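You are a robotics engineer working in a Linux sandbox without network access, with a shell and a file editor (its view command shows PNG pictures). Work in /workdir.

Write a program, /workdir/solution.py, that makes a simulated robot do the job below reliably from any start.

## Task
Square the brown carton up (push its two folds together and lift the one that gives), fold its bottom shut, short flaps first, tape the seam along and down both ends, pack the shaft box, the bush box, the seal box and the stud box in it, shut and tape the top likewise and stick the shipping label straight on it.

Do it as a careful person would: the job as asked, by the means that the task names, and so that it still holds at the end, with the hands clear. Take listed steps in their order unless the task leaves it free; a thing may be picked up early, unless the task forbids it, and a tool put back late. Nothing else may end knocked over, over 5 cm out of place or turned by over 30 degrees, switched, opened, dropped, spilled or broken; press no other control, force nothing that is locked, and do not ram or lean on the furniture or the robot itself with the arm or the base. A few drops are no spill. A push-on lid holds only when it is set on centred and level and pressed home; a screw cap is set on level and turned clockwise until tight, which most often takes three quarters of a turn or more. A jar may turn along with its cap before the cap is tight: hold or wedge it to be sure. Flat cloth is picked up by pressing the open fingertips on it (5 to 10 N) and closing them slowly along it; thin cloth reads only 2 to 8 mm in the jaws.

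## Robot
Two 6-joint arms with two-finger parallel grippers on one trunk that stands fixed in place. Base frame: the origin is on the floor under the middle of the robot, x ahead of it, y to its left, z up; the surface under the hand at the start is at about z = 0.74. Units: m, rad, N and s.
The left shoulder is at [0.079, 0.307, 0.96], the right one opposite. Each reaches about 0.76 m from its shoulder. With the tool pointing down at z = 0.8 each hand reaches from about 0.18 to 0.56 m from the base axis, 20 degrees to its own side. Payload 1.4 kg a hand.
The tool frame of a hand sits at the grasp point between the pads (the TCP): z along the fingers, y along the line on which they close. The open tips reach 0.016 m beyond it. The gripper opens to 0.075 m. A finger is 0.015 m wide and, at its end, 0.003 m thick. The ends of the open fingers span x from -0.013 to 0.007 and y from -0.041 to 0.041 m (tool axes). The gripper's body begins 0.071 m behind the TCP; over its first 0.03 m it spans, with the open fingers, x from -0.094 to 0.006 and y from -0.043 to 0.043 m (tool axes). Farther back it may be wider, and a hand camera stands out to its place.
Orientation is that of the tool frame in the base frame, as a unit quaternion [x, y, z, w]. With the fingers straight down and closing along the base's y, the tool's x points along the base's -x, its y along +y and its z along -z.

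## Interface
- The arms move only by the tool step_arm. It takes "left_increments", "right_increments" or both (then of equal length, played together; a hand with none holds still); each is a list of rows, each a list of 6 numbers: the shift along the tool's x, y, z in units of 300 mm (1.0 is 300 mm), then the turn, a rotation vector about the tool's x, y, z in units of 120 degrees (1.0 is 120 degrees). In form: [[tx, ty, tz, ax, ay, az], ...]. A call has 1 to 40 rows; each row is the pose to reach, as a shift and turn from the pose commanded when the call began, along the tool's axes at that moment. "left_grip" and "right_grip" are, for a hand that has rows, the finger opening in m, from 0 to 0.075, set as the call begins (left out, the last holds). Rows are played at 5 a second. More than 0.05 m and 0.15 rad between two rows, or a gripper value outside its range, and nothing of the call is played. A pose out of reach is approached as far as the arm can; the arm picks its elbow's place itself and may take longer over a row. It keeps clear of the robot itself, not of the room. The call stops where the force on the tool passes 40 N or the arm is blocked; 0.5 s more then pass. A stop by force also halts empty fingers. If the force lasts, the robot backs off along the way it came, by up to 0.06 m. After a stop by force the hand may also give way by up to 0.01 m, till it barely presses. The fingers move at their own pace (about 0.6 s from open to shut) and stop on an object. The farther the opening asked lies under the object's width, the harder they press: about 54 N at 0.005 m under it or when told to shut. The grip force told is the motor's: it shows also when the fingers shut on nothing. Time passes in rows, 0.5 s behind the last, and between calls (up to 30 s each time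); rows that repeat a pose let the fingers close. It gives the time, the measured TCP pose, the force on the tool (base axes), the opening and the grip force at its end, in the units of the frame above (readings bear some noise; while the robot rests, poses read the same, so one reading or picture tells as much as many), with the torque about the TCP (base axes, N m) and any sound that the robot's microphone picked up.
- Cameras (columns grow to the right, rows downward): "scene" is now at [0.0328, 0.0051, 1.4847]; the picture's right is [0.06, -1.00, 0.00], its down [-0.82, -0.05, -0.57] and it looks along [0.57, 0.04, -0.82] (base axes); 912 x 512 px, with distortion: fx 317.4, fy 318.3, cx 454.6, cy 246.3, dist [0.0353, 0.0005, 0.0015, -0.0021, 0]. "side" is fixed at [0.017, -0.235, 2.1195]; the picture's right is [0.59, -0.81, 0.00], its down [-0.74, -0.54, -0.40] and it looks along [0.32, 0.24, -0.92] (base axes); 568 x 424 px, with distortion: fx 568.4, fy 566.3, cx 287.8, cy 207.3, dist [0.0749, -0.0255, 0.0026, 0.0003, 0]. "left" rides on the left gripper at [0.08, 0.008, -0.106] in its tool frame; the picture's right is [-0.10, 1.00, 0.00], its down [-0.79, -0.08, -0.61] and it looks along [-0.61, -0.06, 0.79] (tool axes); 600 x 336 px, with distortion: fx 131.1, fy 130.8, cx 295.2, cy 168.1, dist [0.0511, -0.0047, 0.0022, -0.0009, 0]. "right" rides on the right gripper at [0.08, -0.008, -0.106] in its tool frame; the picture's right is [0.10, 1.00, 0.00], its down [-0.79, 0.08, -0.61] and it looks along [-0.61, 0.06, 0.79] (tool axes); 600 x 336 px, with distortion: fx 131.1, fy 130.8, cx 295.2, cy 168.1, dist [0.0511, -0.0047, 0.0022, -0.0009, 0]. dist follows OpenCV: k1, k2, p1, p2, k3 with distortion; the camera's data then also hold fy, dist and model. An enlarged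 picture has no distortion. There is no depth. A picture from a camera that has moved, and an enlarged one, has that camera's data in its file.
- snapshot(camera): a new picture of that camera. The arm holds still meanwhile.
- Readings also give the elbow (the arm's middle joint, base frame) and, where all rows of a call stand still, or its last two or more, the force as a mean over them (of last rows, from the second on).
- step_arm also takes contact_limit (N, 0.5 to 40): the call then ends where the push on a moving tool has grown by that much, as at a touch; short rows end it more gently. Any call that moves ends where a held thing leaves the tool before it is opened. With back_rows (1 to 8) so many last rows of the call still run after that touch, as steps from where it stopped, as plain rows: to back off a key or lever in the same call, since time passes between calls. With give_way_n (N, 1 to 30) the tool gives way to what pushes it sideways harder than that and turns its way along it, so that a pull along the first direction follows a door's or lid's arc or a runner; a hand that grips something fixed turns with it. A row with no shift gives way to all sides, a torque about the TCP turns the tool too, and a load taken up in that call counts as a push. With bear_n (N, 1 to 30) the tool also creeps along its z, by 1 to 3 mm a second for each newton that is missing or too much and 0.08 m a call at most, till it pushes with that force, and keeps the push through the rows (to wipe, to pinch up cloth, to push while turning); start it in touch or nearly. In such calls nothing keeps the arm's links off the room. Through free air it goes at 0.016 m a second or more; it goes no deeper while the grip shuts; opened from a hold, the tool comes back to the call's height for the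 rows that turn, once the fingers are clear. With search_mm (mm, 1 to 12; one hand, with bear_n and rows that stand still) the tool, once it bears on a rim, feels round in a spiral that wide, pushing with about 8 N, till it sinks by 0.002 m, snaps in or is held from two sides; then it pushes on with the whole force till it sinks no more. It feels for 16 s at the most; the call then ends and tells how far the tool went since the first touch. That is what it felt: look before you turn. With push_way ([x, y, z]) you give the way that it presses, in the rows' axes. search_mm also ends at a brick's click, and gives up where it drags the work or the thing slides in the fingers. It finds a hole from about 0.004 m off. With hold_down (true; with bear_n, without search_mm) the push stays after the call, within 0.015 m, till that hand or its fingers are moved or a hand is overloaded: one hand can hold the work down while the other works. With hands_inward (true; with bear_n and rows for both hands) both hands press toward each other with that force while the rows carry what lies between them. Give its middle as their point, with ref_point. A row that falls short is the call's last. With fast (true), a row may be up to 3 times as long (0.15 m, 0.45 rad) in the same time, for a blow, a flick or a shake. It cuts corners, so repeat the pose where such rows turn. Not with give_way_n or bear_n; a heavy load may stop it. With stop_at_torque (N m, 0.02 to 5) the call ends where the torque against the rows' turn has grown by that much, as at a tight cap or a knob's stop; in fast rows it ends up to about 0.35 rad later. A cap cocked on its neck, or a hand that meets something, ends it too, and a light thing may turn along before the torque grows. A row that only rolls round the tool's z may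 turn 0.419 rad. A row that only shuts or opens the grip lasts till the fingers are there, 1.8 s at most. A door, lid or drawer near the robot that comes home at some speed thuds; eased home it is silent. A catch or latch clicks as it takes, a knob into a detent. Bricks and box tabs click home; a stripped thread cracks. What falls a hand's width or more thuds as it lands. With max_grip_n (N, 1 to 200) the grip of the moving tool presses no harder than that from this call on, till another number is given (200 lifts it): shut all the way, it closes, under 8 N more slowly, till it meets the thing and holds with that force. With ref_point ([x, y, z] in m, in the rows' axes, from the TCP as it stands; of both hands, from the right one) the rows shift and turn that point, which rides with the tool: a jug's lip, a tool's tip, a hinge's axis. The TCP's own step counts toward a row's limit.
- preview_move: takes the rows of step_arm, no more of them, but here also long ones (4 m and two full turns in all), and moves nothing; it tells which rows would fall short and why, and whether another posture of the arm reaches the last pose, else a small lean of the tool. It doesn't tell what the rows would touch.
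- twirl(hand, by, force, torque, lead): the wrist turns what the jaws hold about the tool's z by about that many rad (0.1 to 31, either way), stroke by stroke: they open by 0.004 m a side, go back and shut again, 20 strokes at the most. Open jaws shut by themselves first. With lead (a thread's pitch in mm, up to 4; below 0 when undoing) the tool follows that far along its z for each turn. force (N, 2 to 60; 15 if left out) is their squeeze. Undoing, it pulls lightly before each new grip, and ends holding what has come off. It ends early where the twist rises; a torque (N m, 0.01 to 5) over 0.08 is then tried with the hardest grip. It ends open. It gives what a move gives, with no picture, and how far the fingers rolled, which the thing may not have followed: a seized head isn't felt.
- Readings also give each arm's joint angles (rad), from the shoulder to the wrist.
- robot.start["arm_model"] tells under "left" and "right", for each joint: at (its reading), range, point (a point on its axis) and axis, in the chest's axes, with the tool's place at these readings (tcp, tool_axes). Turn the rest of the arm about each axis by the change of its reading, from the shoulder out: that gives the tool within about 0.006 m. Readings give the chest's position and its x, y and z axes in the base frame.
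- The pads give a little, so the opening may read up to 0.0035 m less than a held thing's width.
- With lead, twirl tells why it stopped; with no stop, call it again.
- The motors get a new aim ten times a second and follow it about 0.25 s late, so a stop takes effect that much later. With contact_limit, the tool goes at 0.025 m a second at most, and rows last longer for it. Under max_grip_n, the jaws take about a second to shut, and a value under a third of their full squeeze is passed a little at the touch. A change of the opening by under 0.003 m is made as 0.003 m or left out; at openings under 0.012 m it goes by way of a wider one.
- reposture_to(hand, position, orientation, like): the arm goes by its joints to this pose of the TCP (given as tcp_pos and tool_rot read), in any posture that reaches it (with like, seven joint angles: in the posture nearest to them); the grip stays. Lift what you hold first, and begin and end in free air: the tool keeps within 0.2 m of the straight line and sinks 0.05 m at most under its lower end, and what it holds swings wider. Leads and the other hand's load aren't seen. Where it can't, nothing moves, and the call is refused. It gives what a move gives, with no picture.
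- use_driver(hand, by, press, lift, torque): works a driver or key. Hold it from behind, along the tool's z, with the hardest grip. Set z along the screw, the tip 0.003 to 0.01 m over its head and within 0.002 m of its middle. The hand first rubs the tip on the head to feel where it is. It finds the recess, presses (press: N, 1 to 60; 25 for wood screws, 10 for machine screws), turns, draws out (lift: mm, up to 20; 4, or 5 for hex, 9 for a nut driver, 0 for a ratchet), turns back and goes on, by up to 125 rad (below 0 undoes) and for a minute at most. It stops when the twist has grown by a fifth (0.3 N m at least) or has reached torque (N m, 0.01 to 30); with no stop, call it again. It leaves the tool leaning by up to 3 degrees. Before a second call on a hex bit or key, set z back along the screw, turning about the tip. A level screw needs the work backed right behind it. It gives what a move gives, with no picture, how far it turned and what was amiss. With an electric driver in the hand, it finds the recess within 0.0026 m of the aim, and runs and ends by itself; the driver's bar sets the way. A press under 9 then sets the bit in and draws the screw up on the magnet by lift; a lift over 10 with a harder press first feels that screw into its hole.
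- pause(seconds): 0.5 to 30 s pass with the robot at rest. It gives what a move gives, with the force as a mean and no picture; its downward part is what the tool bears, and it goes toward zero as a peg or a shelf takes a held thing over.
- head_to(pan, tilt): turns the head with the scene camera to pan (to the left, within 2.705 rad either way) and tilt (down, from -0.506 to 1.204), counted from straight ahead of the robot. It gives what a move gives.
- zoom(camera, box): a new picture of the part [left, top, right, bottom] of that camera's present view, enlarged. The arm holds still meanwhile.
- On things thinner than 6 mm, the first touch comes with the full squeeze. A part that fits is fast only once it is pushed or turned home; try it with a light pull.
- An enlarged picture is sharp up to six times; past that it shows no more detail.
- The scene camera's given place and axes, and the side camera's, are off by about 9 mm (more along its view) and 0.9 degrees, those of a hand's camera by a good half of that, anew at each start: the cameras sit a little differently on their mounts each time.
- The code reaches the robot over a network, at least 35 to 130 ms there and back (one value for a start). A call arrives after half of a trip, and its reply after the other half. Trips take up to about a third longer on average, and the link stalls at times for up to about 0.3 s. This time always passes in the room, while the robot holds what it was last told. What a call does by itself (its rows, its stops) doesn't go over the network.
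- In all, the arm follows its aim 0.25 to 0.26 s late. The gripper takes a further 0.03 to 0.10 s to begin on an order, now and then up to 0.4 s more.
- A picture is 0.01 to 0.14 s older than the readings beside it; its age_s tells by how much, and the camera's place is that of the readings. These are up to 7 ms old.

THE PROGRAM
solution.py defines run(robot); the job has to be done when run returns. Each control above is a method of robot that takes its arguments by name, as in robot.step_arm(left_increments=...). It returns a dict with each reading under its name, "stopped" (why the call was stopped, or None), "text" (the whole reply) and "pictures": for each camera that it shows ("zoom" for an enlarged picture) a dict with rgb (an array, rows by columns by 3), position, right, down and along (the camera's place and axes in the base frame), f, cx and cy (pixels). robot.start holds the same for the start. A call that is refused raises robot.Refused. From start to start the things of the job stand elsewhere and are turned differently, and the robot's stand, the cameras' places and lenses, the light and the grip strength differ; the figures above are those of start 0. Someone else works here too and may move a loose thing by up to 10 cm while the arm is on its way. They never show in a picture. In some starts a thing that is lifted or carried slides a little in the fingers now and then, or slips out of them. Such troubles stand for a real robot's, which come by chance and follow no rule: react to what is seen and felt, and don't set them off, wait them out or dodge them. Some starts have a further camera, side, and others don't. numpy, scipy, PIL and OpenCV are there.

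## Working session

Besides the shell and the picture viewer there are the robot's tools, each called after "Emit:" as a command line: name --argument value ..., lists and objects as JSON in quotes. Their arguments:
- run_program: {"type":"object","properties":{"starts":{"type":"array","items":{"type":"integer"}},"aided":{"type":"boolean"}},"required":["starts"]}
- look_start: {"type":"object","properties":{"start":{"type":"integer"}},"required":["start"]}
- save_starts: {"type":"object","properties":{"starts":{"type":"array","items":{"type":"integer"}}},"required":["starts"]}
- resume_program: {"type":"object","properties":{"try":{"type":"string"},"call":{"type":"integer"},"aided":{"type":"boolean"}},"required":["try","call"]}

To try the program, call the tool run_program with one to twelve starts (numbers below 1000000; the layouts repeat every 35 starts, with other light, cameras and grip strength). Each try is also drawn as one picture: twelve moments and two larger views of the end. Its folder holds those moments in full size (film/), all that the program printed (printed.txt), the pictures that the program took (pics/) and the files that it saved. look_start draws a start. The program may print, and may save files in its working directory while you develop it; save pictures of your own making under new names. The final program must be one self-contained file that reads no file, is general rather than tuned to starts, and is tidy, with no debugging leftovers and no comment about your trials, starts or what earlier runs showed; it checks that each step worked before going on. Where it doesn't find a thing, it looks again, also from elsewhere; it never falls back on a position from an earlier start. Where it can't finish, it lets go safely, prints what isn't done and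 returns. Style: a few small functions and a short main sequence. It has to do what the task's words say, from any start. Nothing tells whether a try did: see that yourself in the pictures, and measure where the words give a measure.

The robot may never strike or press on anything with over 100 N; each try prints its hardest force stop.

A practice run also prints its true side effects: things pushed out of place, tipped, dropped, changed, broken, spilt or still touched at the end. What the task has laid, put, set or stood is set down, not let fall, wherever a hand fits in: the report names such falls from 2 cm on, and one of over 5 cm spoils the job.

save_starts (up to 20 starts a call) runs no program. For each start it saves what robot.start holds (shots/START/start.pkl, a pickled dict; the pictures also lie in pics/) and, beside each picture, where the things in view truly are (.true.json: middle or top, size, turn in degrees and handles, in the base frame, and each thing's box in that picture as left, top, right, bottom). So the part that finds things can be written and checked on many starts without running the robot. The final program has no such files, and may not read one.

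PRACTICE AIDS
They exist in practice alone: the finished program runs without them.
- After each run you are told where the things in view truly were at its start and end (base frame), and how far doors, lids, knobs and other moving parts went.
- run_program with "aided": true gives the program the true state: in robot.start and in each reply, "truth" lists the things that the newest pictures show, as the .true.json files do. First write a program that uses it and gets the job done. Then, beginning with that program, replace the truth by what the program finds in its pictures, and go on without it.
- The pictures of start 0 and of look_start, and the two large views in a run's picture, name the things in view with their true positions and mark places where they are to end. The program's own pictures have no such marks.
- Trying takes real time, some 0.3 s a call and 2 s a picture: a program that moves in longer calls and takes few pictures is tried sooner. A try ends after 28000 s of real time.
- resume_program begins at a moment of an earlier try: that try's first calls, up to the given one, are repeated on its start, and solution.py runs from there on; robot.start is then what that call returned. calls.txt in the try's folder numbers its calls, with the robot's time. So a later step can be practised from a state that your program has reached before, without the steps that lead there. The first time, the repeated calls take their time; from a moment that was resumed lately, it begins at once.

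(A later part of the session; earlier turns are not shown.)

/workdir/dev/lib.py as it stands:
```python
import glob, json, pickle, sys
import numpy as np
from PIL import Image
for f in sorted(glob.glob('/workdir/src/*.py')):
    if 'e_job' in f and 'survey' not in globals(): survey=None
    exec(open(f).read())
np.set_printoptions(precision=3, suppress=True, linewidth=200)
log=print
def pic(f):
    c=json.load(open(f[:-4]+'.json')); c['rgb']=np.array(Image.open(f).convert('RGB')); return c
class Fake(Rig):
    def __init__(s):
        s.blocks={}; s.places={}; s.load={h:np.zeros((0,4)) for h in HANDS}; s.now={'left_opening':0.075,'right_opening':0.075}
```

```bash
cd /workdir; ls; wc -l src/*.py dev/*.py build.py; cat build.py; cat dev/debug.py
```

```text
build.py
dev
mont.py
pics
runs
shots
solution.py
src
src_078
src_081
src_083
src_084
src_085
src_087
src_088
start0
tools_ov.py
v
   290 src/a_kin.py
   202 src/b_rig.py
    56 src/c_things.py
   666 src/d_see.py
  1369 src/e_job.py
   134 dev/aid.py
   129 dev/aid_old.py
    16 dev/cases.py
    21 dev/col.py
    53 dev/debug.py
   128 dev/dry.py
   146 dev/dv.py
     6 dev/ed.py
    45 dev/ev.py
    86 dev/ex.py
    69 dev/kin.py
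    13 dev/lib.py
    31 dev/ov.py
    30 dev/plan.py
    22 dev/tapes.py
    18 dev/tops.py
    16 dev/turns.py
    55 dev/vl.py
    12 dev/x_crack.py
    14 dev/x_data.py
    12 dev/x_fetch.py
    22 dev/x_fric.py
     7 dev/x_label.py
    13 dev/x_probe.py
    10 dev/x_t.py
    16 build.py
  3707 total
"""build.py final | [aid] [RUN FIRST] [to LAST] [+file]"""
import sys, glob, pickle, re
a = sys.argv[1:]
parts = sorted(glob.glob('/workdir/src/*.py'))
text = lambda fs: ''.join(open(f).read() for f in fs)
if a == ['final']:
    s = re.sub(r'^ *log\(.*\n', '', text(parts), flags=re.M)
else:
    extra = [x[1:] for x in a if x[0] == '+']; a = [x for x in a if x[0] != '+']
    aid = 'aid' in a; a = [x for x in a if x != 'aid']; last = 99
    if 'to' in a: last = int(a[a.index('to') + 1]); a = a[:a.index('to')]
    run = (a[0] if '_' in a[0] else glob.glob(f'/workdir/runs/{int(a[0]):03d}_*')[0].split('/')[-1]) if a else None; first = int(a[1]) if a else 0
    k = next(i for i, f in enumerate(parts) if 'e_job' in f)
    s = text(parts[:k] + ['/workdir/dev/aid.py'] * aid + parts[k:] + ['/workdir/dev/debug.py'] + extra) + f'FROM, FIRST, LAST = {run!r}, {first}, min({last}, len(STEPS) - 1)\n'
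    if run: print(run, 'call', pickle.loads(pickle.load(open(f'/workdir/runs/{run}/steps.pk', 'rb'))[first])['n'])
open('/workdir/solution.py', 'w').write(s); compile(s, 'solution.py', 'exec')


# ---- development only
import pickle, time, traceback
from PIL import Image
np.set_printoptions(precision=3, suppress=True, linewidth=200)
T0, CAP = time.time(), 6500
def log(*a): print(*a, file=open('o.txt', 'a'))
def shot(rig, name, camera='scene'):
    Image.fromarray(rig.call('snapshot', camera=camera)['pictures'][camera]['rgb']).save(name + '.png')
_call = Rig.call
def call(self, name, **k):
    if time.time() - T0 > CAP and 'truth' in self.robot.start: raise SystemExit
    self.n = getattr(self, 'n', 0) + 1; r = _call(self, name, **k)
    for camera, picture in (r.get('pictures') or {}).items():
        self.picture = picture
        if camera == 'left': self.left_picture = picture
    short = [v for a, v in r.items() if 'out of reach' in a]
    if r.get('stopped') or short: log('  STOP', self.n, str(r['stopped'])[:100], [x[:100] for x in short])
    return r
Rig.call = call
def keep_case(rig, name, picture, extra=None):
    with open('cases.pk', 'ab') as f: pickle.dump((name, rig.n, picture, dict(getattr(rig, 'seen', {})), {h: (rig.at(h), rig.opening(h)) for h in HANDS}, extra, (rig.mount, rig.grey)), f)
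def keep_match(looks, view, values, quality, shown):
    name = next(k for k, v in LOOKS.items() if v is looks); keep_case(RIG, 'fit ' + name, RIG.picture, (values, quality, shown)); return f'{name} @{RIG.n}'
def keep_plate(*a): return ''
for _name in ('truth', 'flaps', 'true_shear', 'turn_report', 'roller_report'): globals().setdefault(_name, lambda *a: '')
def run(robot):
    try: run_(robot)
    except SystemExit: log('TIME CAP')
def run_(robot):
    global STEPS, RIG
    RIG = rig = Rig(robot); states = {}
    if 'choose' in globals(): STEPS = choose(rig) or STEPS
    if FROM:
        states = {k: v for k, v in pickle.load(open(f'/workdir/runs/{FROM}/steps.pk', 'rb')).items() if k <= FIRST}
        state = pickle.loads(states[FIRST]); state['now'].update(rig.now); rig.__dict__.update(state)
    def keep(i):
        states[i] = pickle.dumps({**{k: v for k, v in rig.__dict__.items() if k not in ('robot', 'picture', 'left_picture')}, 'now': {k: v for k, v in rig.now.items() if k not in ('pictures', 'text')}})
        pickle.dump(states, open('steps.pk', 'wb'))
    for i, (name, step) in list(enumerate(STEPS))[FIRST:LAST + 1]:
        keep(i); log(f'== {i} {name}: call {getattr(rig, "n", 0)} t {rig.now["time"]:.0f} cpu {time.process_time():.0f} real {time.time() - T0:.0f}')
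        try: attempt(rig, step)
        except Exception:
            log(traceback.format_exc()[-900:]); shot(rig, f'fail{i}')
            try: let_go(rig)
            except Exception: log(traceback.format_exc()[-400:]); return
            if i < 9 or time.time() - T0 > 5000 or 'truth' not in robot.start: return
    keep(i + 1); log(f'== {i + 1} end: call {rig.n} t {rig.now["time"]:.0f} real {time.time() - T0:.0f}')
    if 'extra' in globals(): extra(rig)
IDS = {0: (0.715, 0.474), 1: (0.628, 0.256), 2: (0.681, 0.296), 3: (0.618, 0.419), 4: (0.514, 0.372), 5: (0.657, 0.217), 6: (0.479, 0.432), 7: (0.678, 0.203), 8: (0.653, 0.43), 9: (0.573, 0.331), 10: (0.731, 0.395), 11: (0.6, 0.187), 12: (0.474, 0.52), 13: (0.656, 0.513), 14: (0.576, 0.382), 15: (0.595, 0.473), 16: (0.575, 0.201), 17: (0.651, 0.368), 18: (0.563, 0.183), 19: (0.605, 0.214), 20: (0.662, 0.332), 21: (0.704, 0.321), 22: (0.412, 0.265), 23: (0.738, 0.358), 24: (0.559, 0.278), 25: (0.53, 0.38), 26: (0.72, 0.479), 27: (0.393, 0.534), 28: (0.616, 0.397), 29: (0.576, 0.41), 30: (0.654, 0.459), 31: (0.648, 0.315), 32: (0.541, 0.229), 33: (0.555, 0.318), 34: (0.573, 0.582)}
def layout(rig):
    c = truth(rig)['shaft box']['centre'][:2]; return min(IDS, key=lambda s: np.hypot(*np.subtract(IDS[s], c)))
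```

```bash
cd /workdir; cat dev/dry.py; cat dev/aid.py
```

```text
"""dry.py [noise] layouts... : runs the job on an ideal robot and reports reach and clearance."""
import sys, time, traceback, inspect
exec(open('/workdir/dev/lib.py').read())
exec('def true_tube' + open('/workdir/dev/aid.py').read().split('def true_tube')[1].split('def true_pose')[0])
def true_pose(x): return flat(*x['centre'][:2], x['yaw'], x['foot_top_z'][0])
def show(T): return f'({T[0,3]:.2f},{T[1,3]:.2f},{yaw_of(T):.0f})'
LAY = pickle.load(open('/workdir/dev/layouts.pk', 'rb'))
class Robot:
    def __init__(s, start):
        s.start = start; s.T = {h: pose(start[h + '_tcp_pos'], Rotation.from_quat(start[h + '_tool_rot']).as_matrix()) for h in HANDS}
        s.open = {h: 0.075 for h in HANDS}; s.t = 0; s.width = 0; s.worst = {}; s.cpu = time.process_time()
    def reply(s):
        r = {'stopped': None, 'time': s.t}
        for h in HANDS: r.update({h + '_tcp_pos': s.T[h][:3, 3], h + '_tool_rot': Rotation.from_matrix(s.T[h][:3, :3]).as_quat(), h + '_opening': s.open[h]})
        return r
    def flag(s, what, v):
        who = [f.function for f in inspect.stack(0)[2:9] if f.function not in ('call', 'play', 'move', 'step_arm', 'track', 'shift', '<lambda>', 'grip', 'wrapped')][:2]
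        k = (what, '<'.join(who)); s.worst[k] = min(v, s.worst.get(k, 9))
    def step_arm(s, **a):
        rows = {}
        for h in HANDS:
            if h + '_grip' in a: s.open[h] = max(a[h + '_grip'], s.width if a[h + '_grip'] == 0 else 0)
            if h + '_increments' not in a: continue
            inc = np.array(a[h + '_increments']); P = [s.T[h] @ pose(r[:3] * 0.3, Rotation.from_rotvec(r[3:] * np.radians(120)).as_matrix()) for r in inc]
            if any(d > 0.05 or g > 0.15 for d, g in map(gap, [s.T[h]] + P, P)): s.flag('STEP', -1)
            rows[h] = P; s.T[h] = P[-1]; n = len(P)
        balls = {}
        for h in HANDS:
            q = np.array([joints(h, T) for T in rows.get(h, [s.T[h]])]); balls[h] = arm_balls(h, q, s.rig.riding(h, s.open[h]))
            if h not in rows: continue
            m = np.minimum(q - LOW, HIGH - q).min(0)
            if m.min() < -0.03: s.flag(f'{h[0]} joint{m.argmin() + 1}', m.min())
            for name, bl in [('body', BODY)] + list(s.rig.blocks.items()):
                if name in ('carton', 'table') or name == s.target: continue
                c = clearance(balls[h], bl).min()
                if c < (-0.006 if name == 'body' else -0.002): s.flag(f'{h[0]} {name}', c)
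        c = min(clearance(balls['left'][min(i, len(balls['left']) - 1)][None], [], balls['right'][min(i, len(balls['right']) - 1)])[0] for i in range(0, n, 2))
        if c < 0.005: s.flag('arms', c)
        s.t += n / 5 + 0.6; return s.reply()
    def pause(s, seconds): s.t += seconds; return s.reply()
    def head_to(s, **a): s.t += 1; return s.reply()
def jitter(T, d, a): return pose(T[:3, 3] + NOISE * np.r_[RNG.uniform(-d, d, 2), 0], turn(Z, NOISE * RNG.uniform(-a, a)) @ T[:3, :3])
def find(rig, name): return note(rig, name, rig.places[name])
def has_moved(rig, hand, name): return False
def find_carton(rig, shape=None): shape = shape or rig.shape; rig.skew = 0; rig.flaps = find_flaps(rig, None, shape.split()[0]); return note(rig, 'carton', rig.places['carton'], shape)
def find_held_carton(rig, shape): return find_carton(rig, shape)
def is_taped(rig, end): find_carton(rig, end + ' shut'); return True
def stands_up(*a): return True
def how_it_lies(rig): return rig.shape
def label_waits(*a): return True
def is_packed(*a): return True
def taped_share(*a): return 1
def find_laid_label(rig, P): return P
def find_tube(rig): return note_tube(rig, rig.places['carton'], rig.shear)
def true_shear(rig): return rig.shear
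def find_roller(*a): return None
def find_packed(*a): pass
def find_flaps(rig, C, end): return dict(rig.__dict__.setdefault('bent', {}).get(end, dict(left=0, right=0, far=0, near=0)))
def _bent(rig, on, spans, *a):
    who = inspect.stack(0)[2]; end = who.frame.f_locals['end']; a = find_flaps(rig, None, end)
    a.update(dict(far=50, near=50) if 'long' in who.function else dict(left=90, right=90, near=27 * (end == 'top'))); rig.bent[end] = a
def turn_report(*a): pass
def tape_shot(*a): pass
def flaps(*a): pass
def truth(*a): pass
Rig.anchor = lambda s, h: s.adrift.discard(h)
Rig.allows = lambda *a: True
def span(rig): rig.sp = getattr(rig, 'sp', 0.1) - 0.002; return rig.sp
def roller_report(*a): return ''
def find_label(rig): return rig.places['label']
def find_held_label(rig, P): return P
def wrap_fn(name, before=None, after=None):
    f = globals()[name]
    def wrapped(rig, *a, **k):
        if before: before(rig, *a)
        r = f(rig, *a, **k)
        if after: after(rig, *a)
        return r
    globals()[name] = wrapped
def _p(rig, hand, name, grasp, width, *a): rig.robot.width = width; rig.robot.target = name; rig.robot.count[name] = rig.robot.count.get(name, 0) + 1
wrap_fn('pick', _p, lambda rig, *a: setattr(rig.robot, 'width', 0))
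wrap_fn('tape_right_end', lambda rig, *a: setattr(Rig, 'heard', property(lambda s: 'rip snap', lambda s, v: None)))
def _d(rig, start, goal, *a):
    rig.robot.count['drag'] = rig.robot.count.get('drag', 0) + 1; rig.places['carton'] = jitter(goal, 0.015, 3)
wrap_fn('drag', None, _d)
wrap_fn('turn_over', None, lambda rig, *a: rig.places.update(carton=jitter(rig.places['carton'], 0.008, 3)))
wrap_fn('bend', None, _bent)
Stroke.touch = lambda s, *a: s.roll(*a)
wrap_fn('crack_open', None, lambda rig, *a: setattr(rig, 'shear', 45))
wrap_fn('lift_fold', None, lambda rig, C, angles: setattr(rig, 'shear', min(90, angles[-1])))
wrap_fn('fold_short_flaps', None, lambda rig, *a: rig.places.update(carton=jitter(rig.places['carton'], 0.015, 3)))
if 'slide_box' in globals():
    def _s(rig, name, place, *a): os.environ.get('V') and print(' slide', name, show(rig.places[name]), show(place)); rig.robot.count['slide'] = rig.robot.count.get('slide', 0) + 1; note(rig, name, jitter(place, 0.01, 8))
    wrap_fn('slide_box', lambda rig, name, *a: setattr(rig.robot, 'target', name), _s)
wrap_fn('swing_poses_', None) if 0 else 0
wrap_fn('swing_to', lambda rig, *a: rig.robot.count.update(swing=rig.robot.count.get('swing', 0) + 1))
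wrap_fn('take_label', lambda rig, *a: setattr(rig.robot, 'target', 'feeder'))
def setup(s):
    start = pickle.load(open(f'/workdir/shots/{s}/start.pkl', 'rb')); robot = Robot(start); rig = robot.rig = Rig(robot); robot.target = None; robot.count = {}
    t = {k.replace('brown carton ', ''): v for k, v in LAY[s].items()}
    fs = glob.glob(f'/workdir/runs/064_start{s}/data.pk')
    if fs: T, d = pickle.load(open(fs[0], 'rb')); t.update({k.replace('brown carton ', ''): v for k, v in T.items()})
    near, right, left, foot, a, b = TABLES2[s]
    if s not in (0, 1, 2, 3, 4, 5, 7, 8, 10, 12, 13, 14, 19, 21, 23, 24, 25, 26, 34): right = left - 1.29; a, b = TABLES[s][4:] if s in TABLES else (-0.22, 0.22)
    if s == 18: foot, a, b = 0.656, -0.146, 0.274
    rig.table = block(pose(), [near, right, -2], [near + 0.7, left, 0]); rig.blocks['table'] = [block(pose(), [near - 0.02, right, 0.6], [1.2, left, TABLE])]
    rig.blocks['leaflet'] = [block(pose([foot - 0.005, 0, TABLE], turn(Y, 12)), [0, a - 0.01, 0], [0.12, b + 0.01, 0.29])]
    lb = t['shipping label']; rig.places['label'] = flat(*lb['centre'][:2], lb['yaw'] + 90, 0.815); note(rig, 'feeder', flat(*lb['centre'][:2], lb['yaw'] + 90) @ pose([0.026, 0, 0]))
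    f = true_tube(t); note_tube(rig, flat(*f['c'][:2], np.degrees(np.arctan2(-f['l'][0], f['l'][1]))) @ pose([0, 0.087, 0]), 0)
    rig.places['gun home'] = note(rig, 'gun', true_pose(t['red tape gun']) if 'red tape gun' in t else flat(lb['centre'][0] + 0.05, lb['centre'][1] + 0.17, 0))
    for b in BOXES: note(rig, b, true_pose(t[b]))
    rig.retire(); rig.shear = 0
    return rig
TABLES, TABLES2 = (pickle.load(open(f'/workdir/dev/tables{k}.pk', 'rb')) for k in ('', '2'))
import os
log = lambda *a: (a[0] == 'no way' or a[0] == 'left in the way' and a[1] or a[0] == 'label plan' and print(*a[:4], a[-1], end=' | ')) and print(*a)
if os.environ.get('NOLEAD'): STIFFNESS = STIFFNESS * 1000
if __name__ == '__main__':
    NOISE = float(sys.argv[1]); last = int(sys.argv[2])
    for s in map(int, sys.argv[3:]) if sys.argv[3:] else range(35):
        RNG = np.random.default_rng(s); t0 = time.process_time(); rig = setup(s); err = ''
        for i, (name, step) in list(enumerate(STEPS))[1:last + 1]:
            rig.robot.target = None
            try: step(rig)
            except Trouble as e: err = f'FAIL {i} {e} @' + '<'.join(f.name for f in traceback.extract_tb(e.__traceback__)[::-1][:4] if f.name != 'wrapped'); break
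        R = rig.robot
        print(s, f't {R.t:.0f} cpu {time.process_time() - t0:.0f}', {k[:4]: v for k, v in R.count.items()}, *(show(rig.places[k]) for k in ('squaring', 'station', 'bench', 'bottom taping') if k in rig.places), err,
              '; '.join(f'{k[0]} {v:.3f} {k[1]}' for k, v in R.worst.items()), flush=True)


# ---- aided perception
def truth(rig, snap=True, at=None, radius=0.2):
    seen = rig.__dict__.setdefault('seen', {})
    t = {x['name'].replace('brown carton ', ''): x for x in rig.now.get('truth', [])}
    if any('wall' in k for k in t):
        for k in [k for k in seen if 'wall' in k]: del seen[k]
    seen.update(t)
    return seen
_plain = Rig.call
def _keeping(self, name, **k):
    truth(self); r = _plain(self, name, **k); truth(self); return r
Rig.call = _keeping
def true_tube(t):
    est = []
    for k in ('left wall', 'right wall', 'back wall'):
        if k not in t: continue
        x = t[k]; c = np.array(x['centre']); a = unit(x['axis']); d = c - x['pivot']; d = unit(d - (d @ a) * a)
        if k == 'back wall': s = 180 - x['now']; l = d; w = turn(a, s - 180) @ l; c = c - 0.087 * w
        else: s = x['now']; w = d if k == 'right wall' else -d; l = turn(a, 180 - s) @ w; c = c + 0.122 * l * (1 if k == 'right wall' else -1)
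        est.append(np.r_[c, a, l, w, s])
    if not est: return None
    e = np.mean(est, 0); return dict(c=e[:3], a=unit(e[3:6]), l=unit(e[6:9]), w=unit(e[9:12]), s=e[12])
def true_pose(x): return flat(*x['centre'][:2], x['yaw'], x['foot_top_z'][0])
def flaps(t): return ' '.join(f"{''.join(w[0] for w in k.split())}={x['now']:.0f}" for k, x in sorted(t.items()) if 'now' in x and abs(x['now']) > 2)
def true_flaps(rig, C, end):
    out = {}
    for k, x in rig.seen.items():
        if k.endswith(end + ' flap'):
            p = put(np.linalg.inv(C), x['pivot'])
            if p[2] > 0.05 and np.linalg.norm(p[:2]) < 0.14: out[('left' if p[1] > 0 else 'right') if k[0] in 'lr' else ('far' if p[0] > 0 else 'near')] = x['now']
    return out
def true_carton(rig, lying=False):
    f = true_tube(rig.seen); C = flat(*f['c'][:2], np.degrees(np.arctan2(-f['l'][0], f['l'][1])))
    return (C @ pose([0, 0.087 * np.cos(np.radians(f['s'])), 0]) if lying else C), f
def true_shear(rig):
    f = true_tube(truth(rig)); return round(f['s'], 1) if f else -1
def off(A, B, period=180): return np.round(np.r_[1000 * (A - B)[:3, 3], wrap(yaw_of(A) - yaw_of(B), period)], 1)
def bad(e, mm, deg): return np.linalg.norm(e[:3]) > mm or abs(e[3]) > deg
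def show(T): return f'({T[0, 3]:.3f} {T[1, 3]:.3f} {yaw_of(T):.0f})'
_find, _tube, _carton, _held, _label, _laid, _moved, _packed, _taped, _roller, _turned = find, find_tube, find_carton, find_held_carton, find_label, find_laid_label, has_moved, is_packed, is_taped, find_roller, stands_up
def guarded(f):
    def g(*a):
        try: f(*a)
        except Exception as e: log('  aid error', repr(e))
    return g
def watch(real, report):
    def f(rig, *a):
        r = real(rig, *a); guarded(report)(rig, r, *a); return r
    return f
def r_find(rig, T, name):
    x = rig.seen.get('red tape gun' if name == 'gun' else name); e = off(T, true_pose(x), 360 if name == 'gun' else 180); log(name, show(true_pose(x)), x['tilt'], 'off', e)
    if bad(e, 18, 12): log('  VISION BAD', name, rig.n)
def r_tube(rig, r):
    C, f = true_carton(rig, True); e = off(r[0], C); log('tube', show(C), round(f['s'], 1), 'off', e, round(r[1] - f['s'], 1))
    if bad(e, 18, 6) or abs(r[1] - f['s']) > 10 or abs(f['a'][2]) > 0.3: log('  VISION BAD tube', rig.n)
def r_carton(rig, T, shape=None):
    shape = rig.shape; C, f = true_carton(rig); e = off(T, C); end = shape.split()[0]; a = true_flaps(rig, C, end)
    log('carton', shape, show(C), round(f['c'][2], 3), round(f['s']), 'off', e, {k: round(v) for k, v in a.items()}, [round(v) for v in rig.flaps.values()], 'skew', round(rig.skew, 1))
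    if abs(f['s'] - 90) > 16 or (abs(f['a'][2]) > 0.95) != (shape != 'tipped'): log('  WRONG STATE', rig.n)
    if bad(e, 16, 6): log('  VISION BAD', shape, rig.n)
    elif end in CREASE and 'shut' not in shape:
        for k, v in a.items():
            if abs(v - rig.flaps[k]) > 16 and not (k in HANDS and max(a.get('far', 0), a.get('near', 0)) > 30 and min(v, rig.flaps[k]) > 76): log('  VISION BAD flap', k, rig.n)
def r_held(rig, T, shape):
    C = true_carton(rig)[0]; e = off(T, C); log('held', show(C), 'off', e)
    if bad(e, 16, 6): log('  VISION BAD held', rig.n)
def true_label(rig, z): x = rig.seen['shipping label']; return flat(*x['centre'][:2], x['yaw'] + 90, z), x
def r_label(rig, T):
    F = true_label(rig, 0.815)[0]; e = off(T, F, 360); log('label', show(F), 'off', e)
    if bad(e, 15, 10): log('  VISION BAD label', rig.n)
def r_laid(rig, T, P):
    F, x = true_label(rig, P[2, 3]); e = None if T is None else off(T, F); log('laid', show(F), x['tilt'], x['foot_top_z'], 'off', e, 'true from aim', off(F, P))
    if T is None or bad(e, 15, 8): log('  VISION BAD laid', rig.n)
def r_moved(rig, r, hand, name):
    x = rig.seen.get('red tape gun' if name == 'gun' else name); d = x and round(1000 * gap(true_pose(x), rig.places[name])[0]); log('has_moved', name, r, d)
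    if x and not r and d > 22: log('  VISION BAD moved', rig.n)
def r_packed(rig, r, C, name):
    keep_case(rig, 'packed ' + name, rig.left_picture, C); case(rig, 'packed', put(C, 0.05 * Z), 0.2); K = true_carton(rig)[0]
    log('  in', *(f"{n[:4]} {np.round(1000 * put(np.linalg.inv(K), rig.seen[n]['centre']))} {round(wrap(rig.seen[n]['yaw'] - yaw_of(K), 180))} {rig.seen[n]['tilt']}" for n in list(BOXES)[:list(BOXES).index(name) + 1]))
    p = put(np.linalg.inv(K), rig.seen[name]['centre']); true = abs(p[0]) < WIDTH and abs(p[1]) < LENGTH; log('is_packed', name, r, true, 'carton moved', off(K, C))
    if r != true: log('  VISION BAD packed', rig.n)
def r_taped(rig, r, end): keep_case(rig, 'taped', rig.picture, rig.places['carton']); log('is_taped', r, true_flaps(rig, rig.places['carton'], end))
def r_turned(rig, r): f = true_carton(rig)[1]; log('stands_up', r, f['a'], round(f['s']))
find, find_tube, find_carton, find_held_carton, find_label, find_laid_label, has_moved, is_packed, is_taped, stands_up = (watch(*p) for p in (
    (_find, r_find), (_tube, r_tube), (_carton, r_carton), (_held, r_held), (_label, r_label), (_laid, r_laid), (_moved, r_moved), (_packed, r_packed), (_taped, r_taped), (_turned, r_turned)))
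how_it_lies = watch(how_it_lies, r_turned)
def true_gun(rig):
    G = rig.at('right') @ np.linalg.inv(TAPING_GRASP)
    x = truth(rig).get('red tape gun')
    if not x: return None
    c = put(G, [0, 0, 0.029]); h = put(G, [-0.0935, -0.0168, 0.029])
    R = Rotation.align_vectors([np.subtract(x['handles'][0], x['centre']), G[:3, 2]], [h - c, G[:3, 2]], weights=[100, 0.001])[0].as_matrix()
    return np.array(x['centre']) + R @ (put(G, ROLLER) - c), put(G, ROLLER)
def find_roller(rig, guess, least):
    r = _roller(rig, guess, least); keep_case(rig, 'roller', rig.picture, guess); g = true_gun(rig)
    if g and r: log('   roller off', np.round(1000 * r[0] @ (r[1] - g[0])))
    return r
def turn_report(rig, stage):
    f = true_tube(truth(rig)); C, p, a = stage
    return f and (put(np.linalg.inv(C), f['c']), round(f['s']), 'axis', C[:3, :3].T @ f['a'], [put(np.linalg.inv(C), tip_of(rig.at(h))) - p for h in HANDS])
def roller_report(rig, C, end):
    g = true_gun(rig); t = truth(rig, False); f = true_tube(t)
    if g is None: return ''
    mm = lambda p: ((put(np.linalg.inv(C), p) - (CREASE[end] + 0.0035) * Z) * 1000).round().astype(int).tolist()
    return f"true {mm(g[0])} read {mm(g[1])} box {mm(f['c'])[:2] if f else ''}"
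def case(rig, name, point, radius):
    look(rig, np.asarray(point, float), radius)
    keep_case(rig, name, rig.picture)

import inspect
SNAP = {'bend', 'bend_short_flaps', 'hold_label', 'roll', 'hold_down', 'lower_box', 'take_label', 'press_label', 'turn_over', 'leave'}
_traced = Rig.call
def _trace(self, name, **k):
    r = _traced(self, name, **k)
    if name not in ('step_arm', 'pause') or not self.seen: return r
    if name == 'step_arm' and 'hold_down<bring_gun' in '<'.join(f.function for f in inspect.stack(0)[1:9]) and k.get('left_increments') and 0.02 < self.opening('left'):
        up = tip_of(self.at('left'))[2] - TABLE - CREASE[self.shape.split()[0]]
        if up > 0.04 or 'left_grip' not in k:
            _traced(self, 'snapshot', camera='left'); keep_case(self, 'hold ' + self.shape, self.left_picture, (self.places['carton'], self.flaps, self.astray))
    who = [f.function for f in inspect.stack(0)[1:12] if f.function not in ('call', 'play', 'move', '<lambda>', '<genexpr>', 'run', '<module>')]
    t = {x['name'].replace('brown carton ', ''): x for x in r.get('truth', [])}; f = true_tube(t) or true_tube(self.seen)
    C = flat(*f['c'][:2], np.degrees(np.arctan2(-f['l'][0], f['l'][1]))) if f else pose()
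    mm = lambda p: np.round(np.asarray(p) * 1000).astype(int).tolist()
    hands = ' '.join(f"{h[0].upper()}{mm(put(np.linalg.inv(C), tip_of(self.at(h))))}F{np.round(C[:3, :3].T @ self.force(h)).astype(int).tolist()}o{1000 * self.opening(h):.0f}" for h in HANDS if h + '_increments' in k or name == 'pause')
    things = ' '.join(f"{n[:4]}{mm(t[n]['centre'])}/{t[n]['yaw']:.0f}/{t[n]['tilt']}" for n in (*BOXES, 'shipping label', 'red tape gun') if n in t and np.linalg.norm(np.subtract(t[n]['centre'], self.__dict__.setdefault('was', {}).get(n, 0))) > 0.0015 and not self.was.update({n: t[n]['centre']}))
    print(self.n, f"{r['time']:.0f}", '<'.join(who[:3]), f"C{mm(f['c']) if f else ''}/{yaw_of(C):.0f}/{np.degrees(np.arccos(min(1, abs(f['a'][2])))) if f else 0:.0f}", flaps({a: b for a, b in t.items() if a[:2] != 'le' or 'flap' in a if a[:7] != 'right w'}), hands, things, r.get('heard') or '', (r['stopped'] or '')[:70], file=open('t.txt', 'a'))
    if SNAP & set(who[:3]) and 'travel' not in who and self.n - getattr(self, 'snapped', 0) > 3:
        hand = 'right' if 'roll' in who or {'take_label', 'hold_label'} & set(who) else 'left'
        point = tip_of(self.at(hand)) if {'slide_box', 'take_label', 'hold_label', 'press_label'} & set(who) else put(C, [0, 0, f['c'][2] - TABLE + 0.05])
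        keep = self.now.get('truth'); case(self, 'snap', point, 0.2); self.snapped = self.n
    return r
Rig.call = _trace
```

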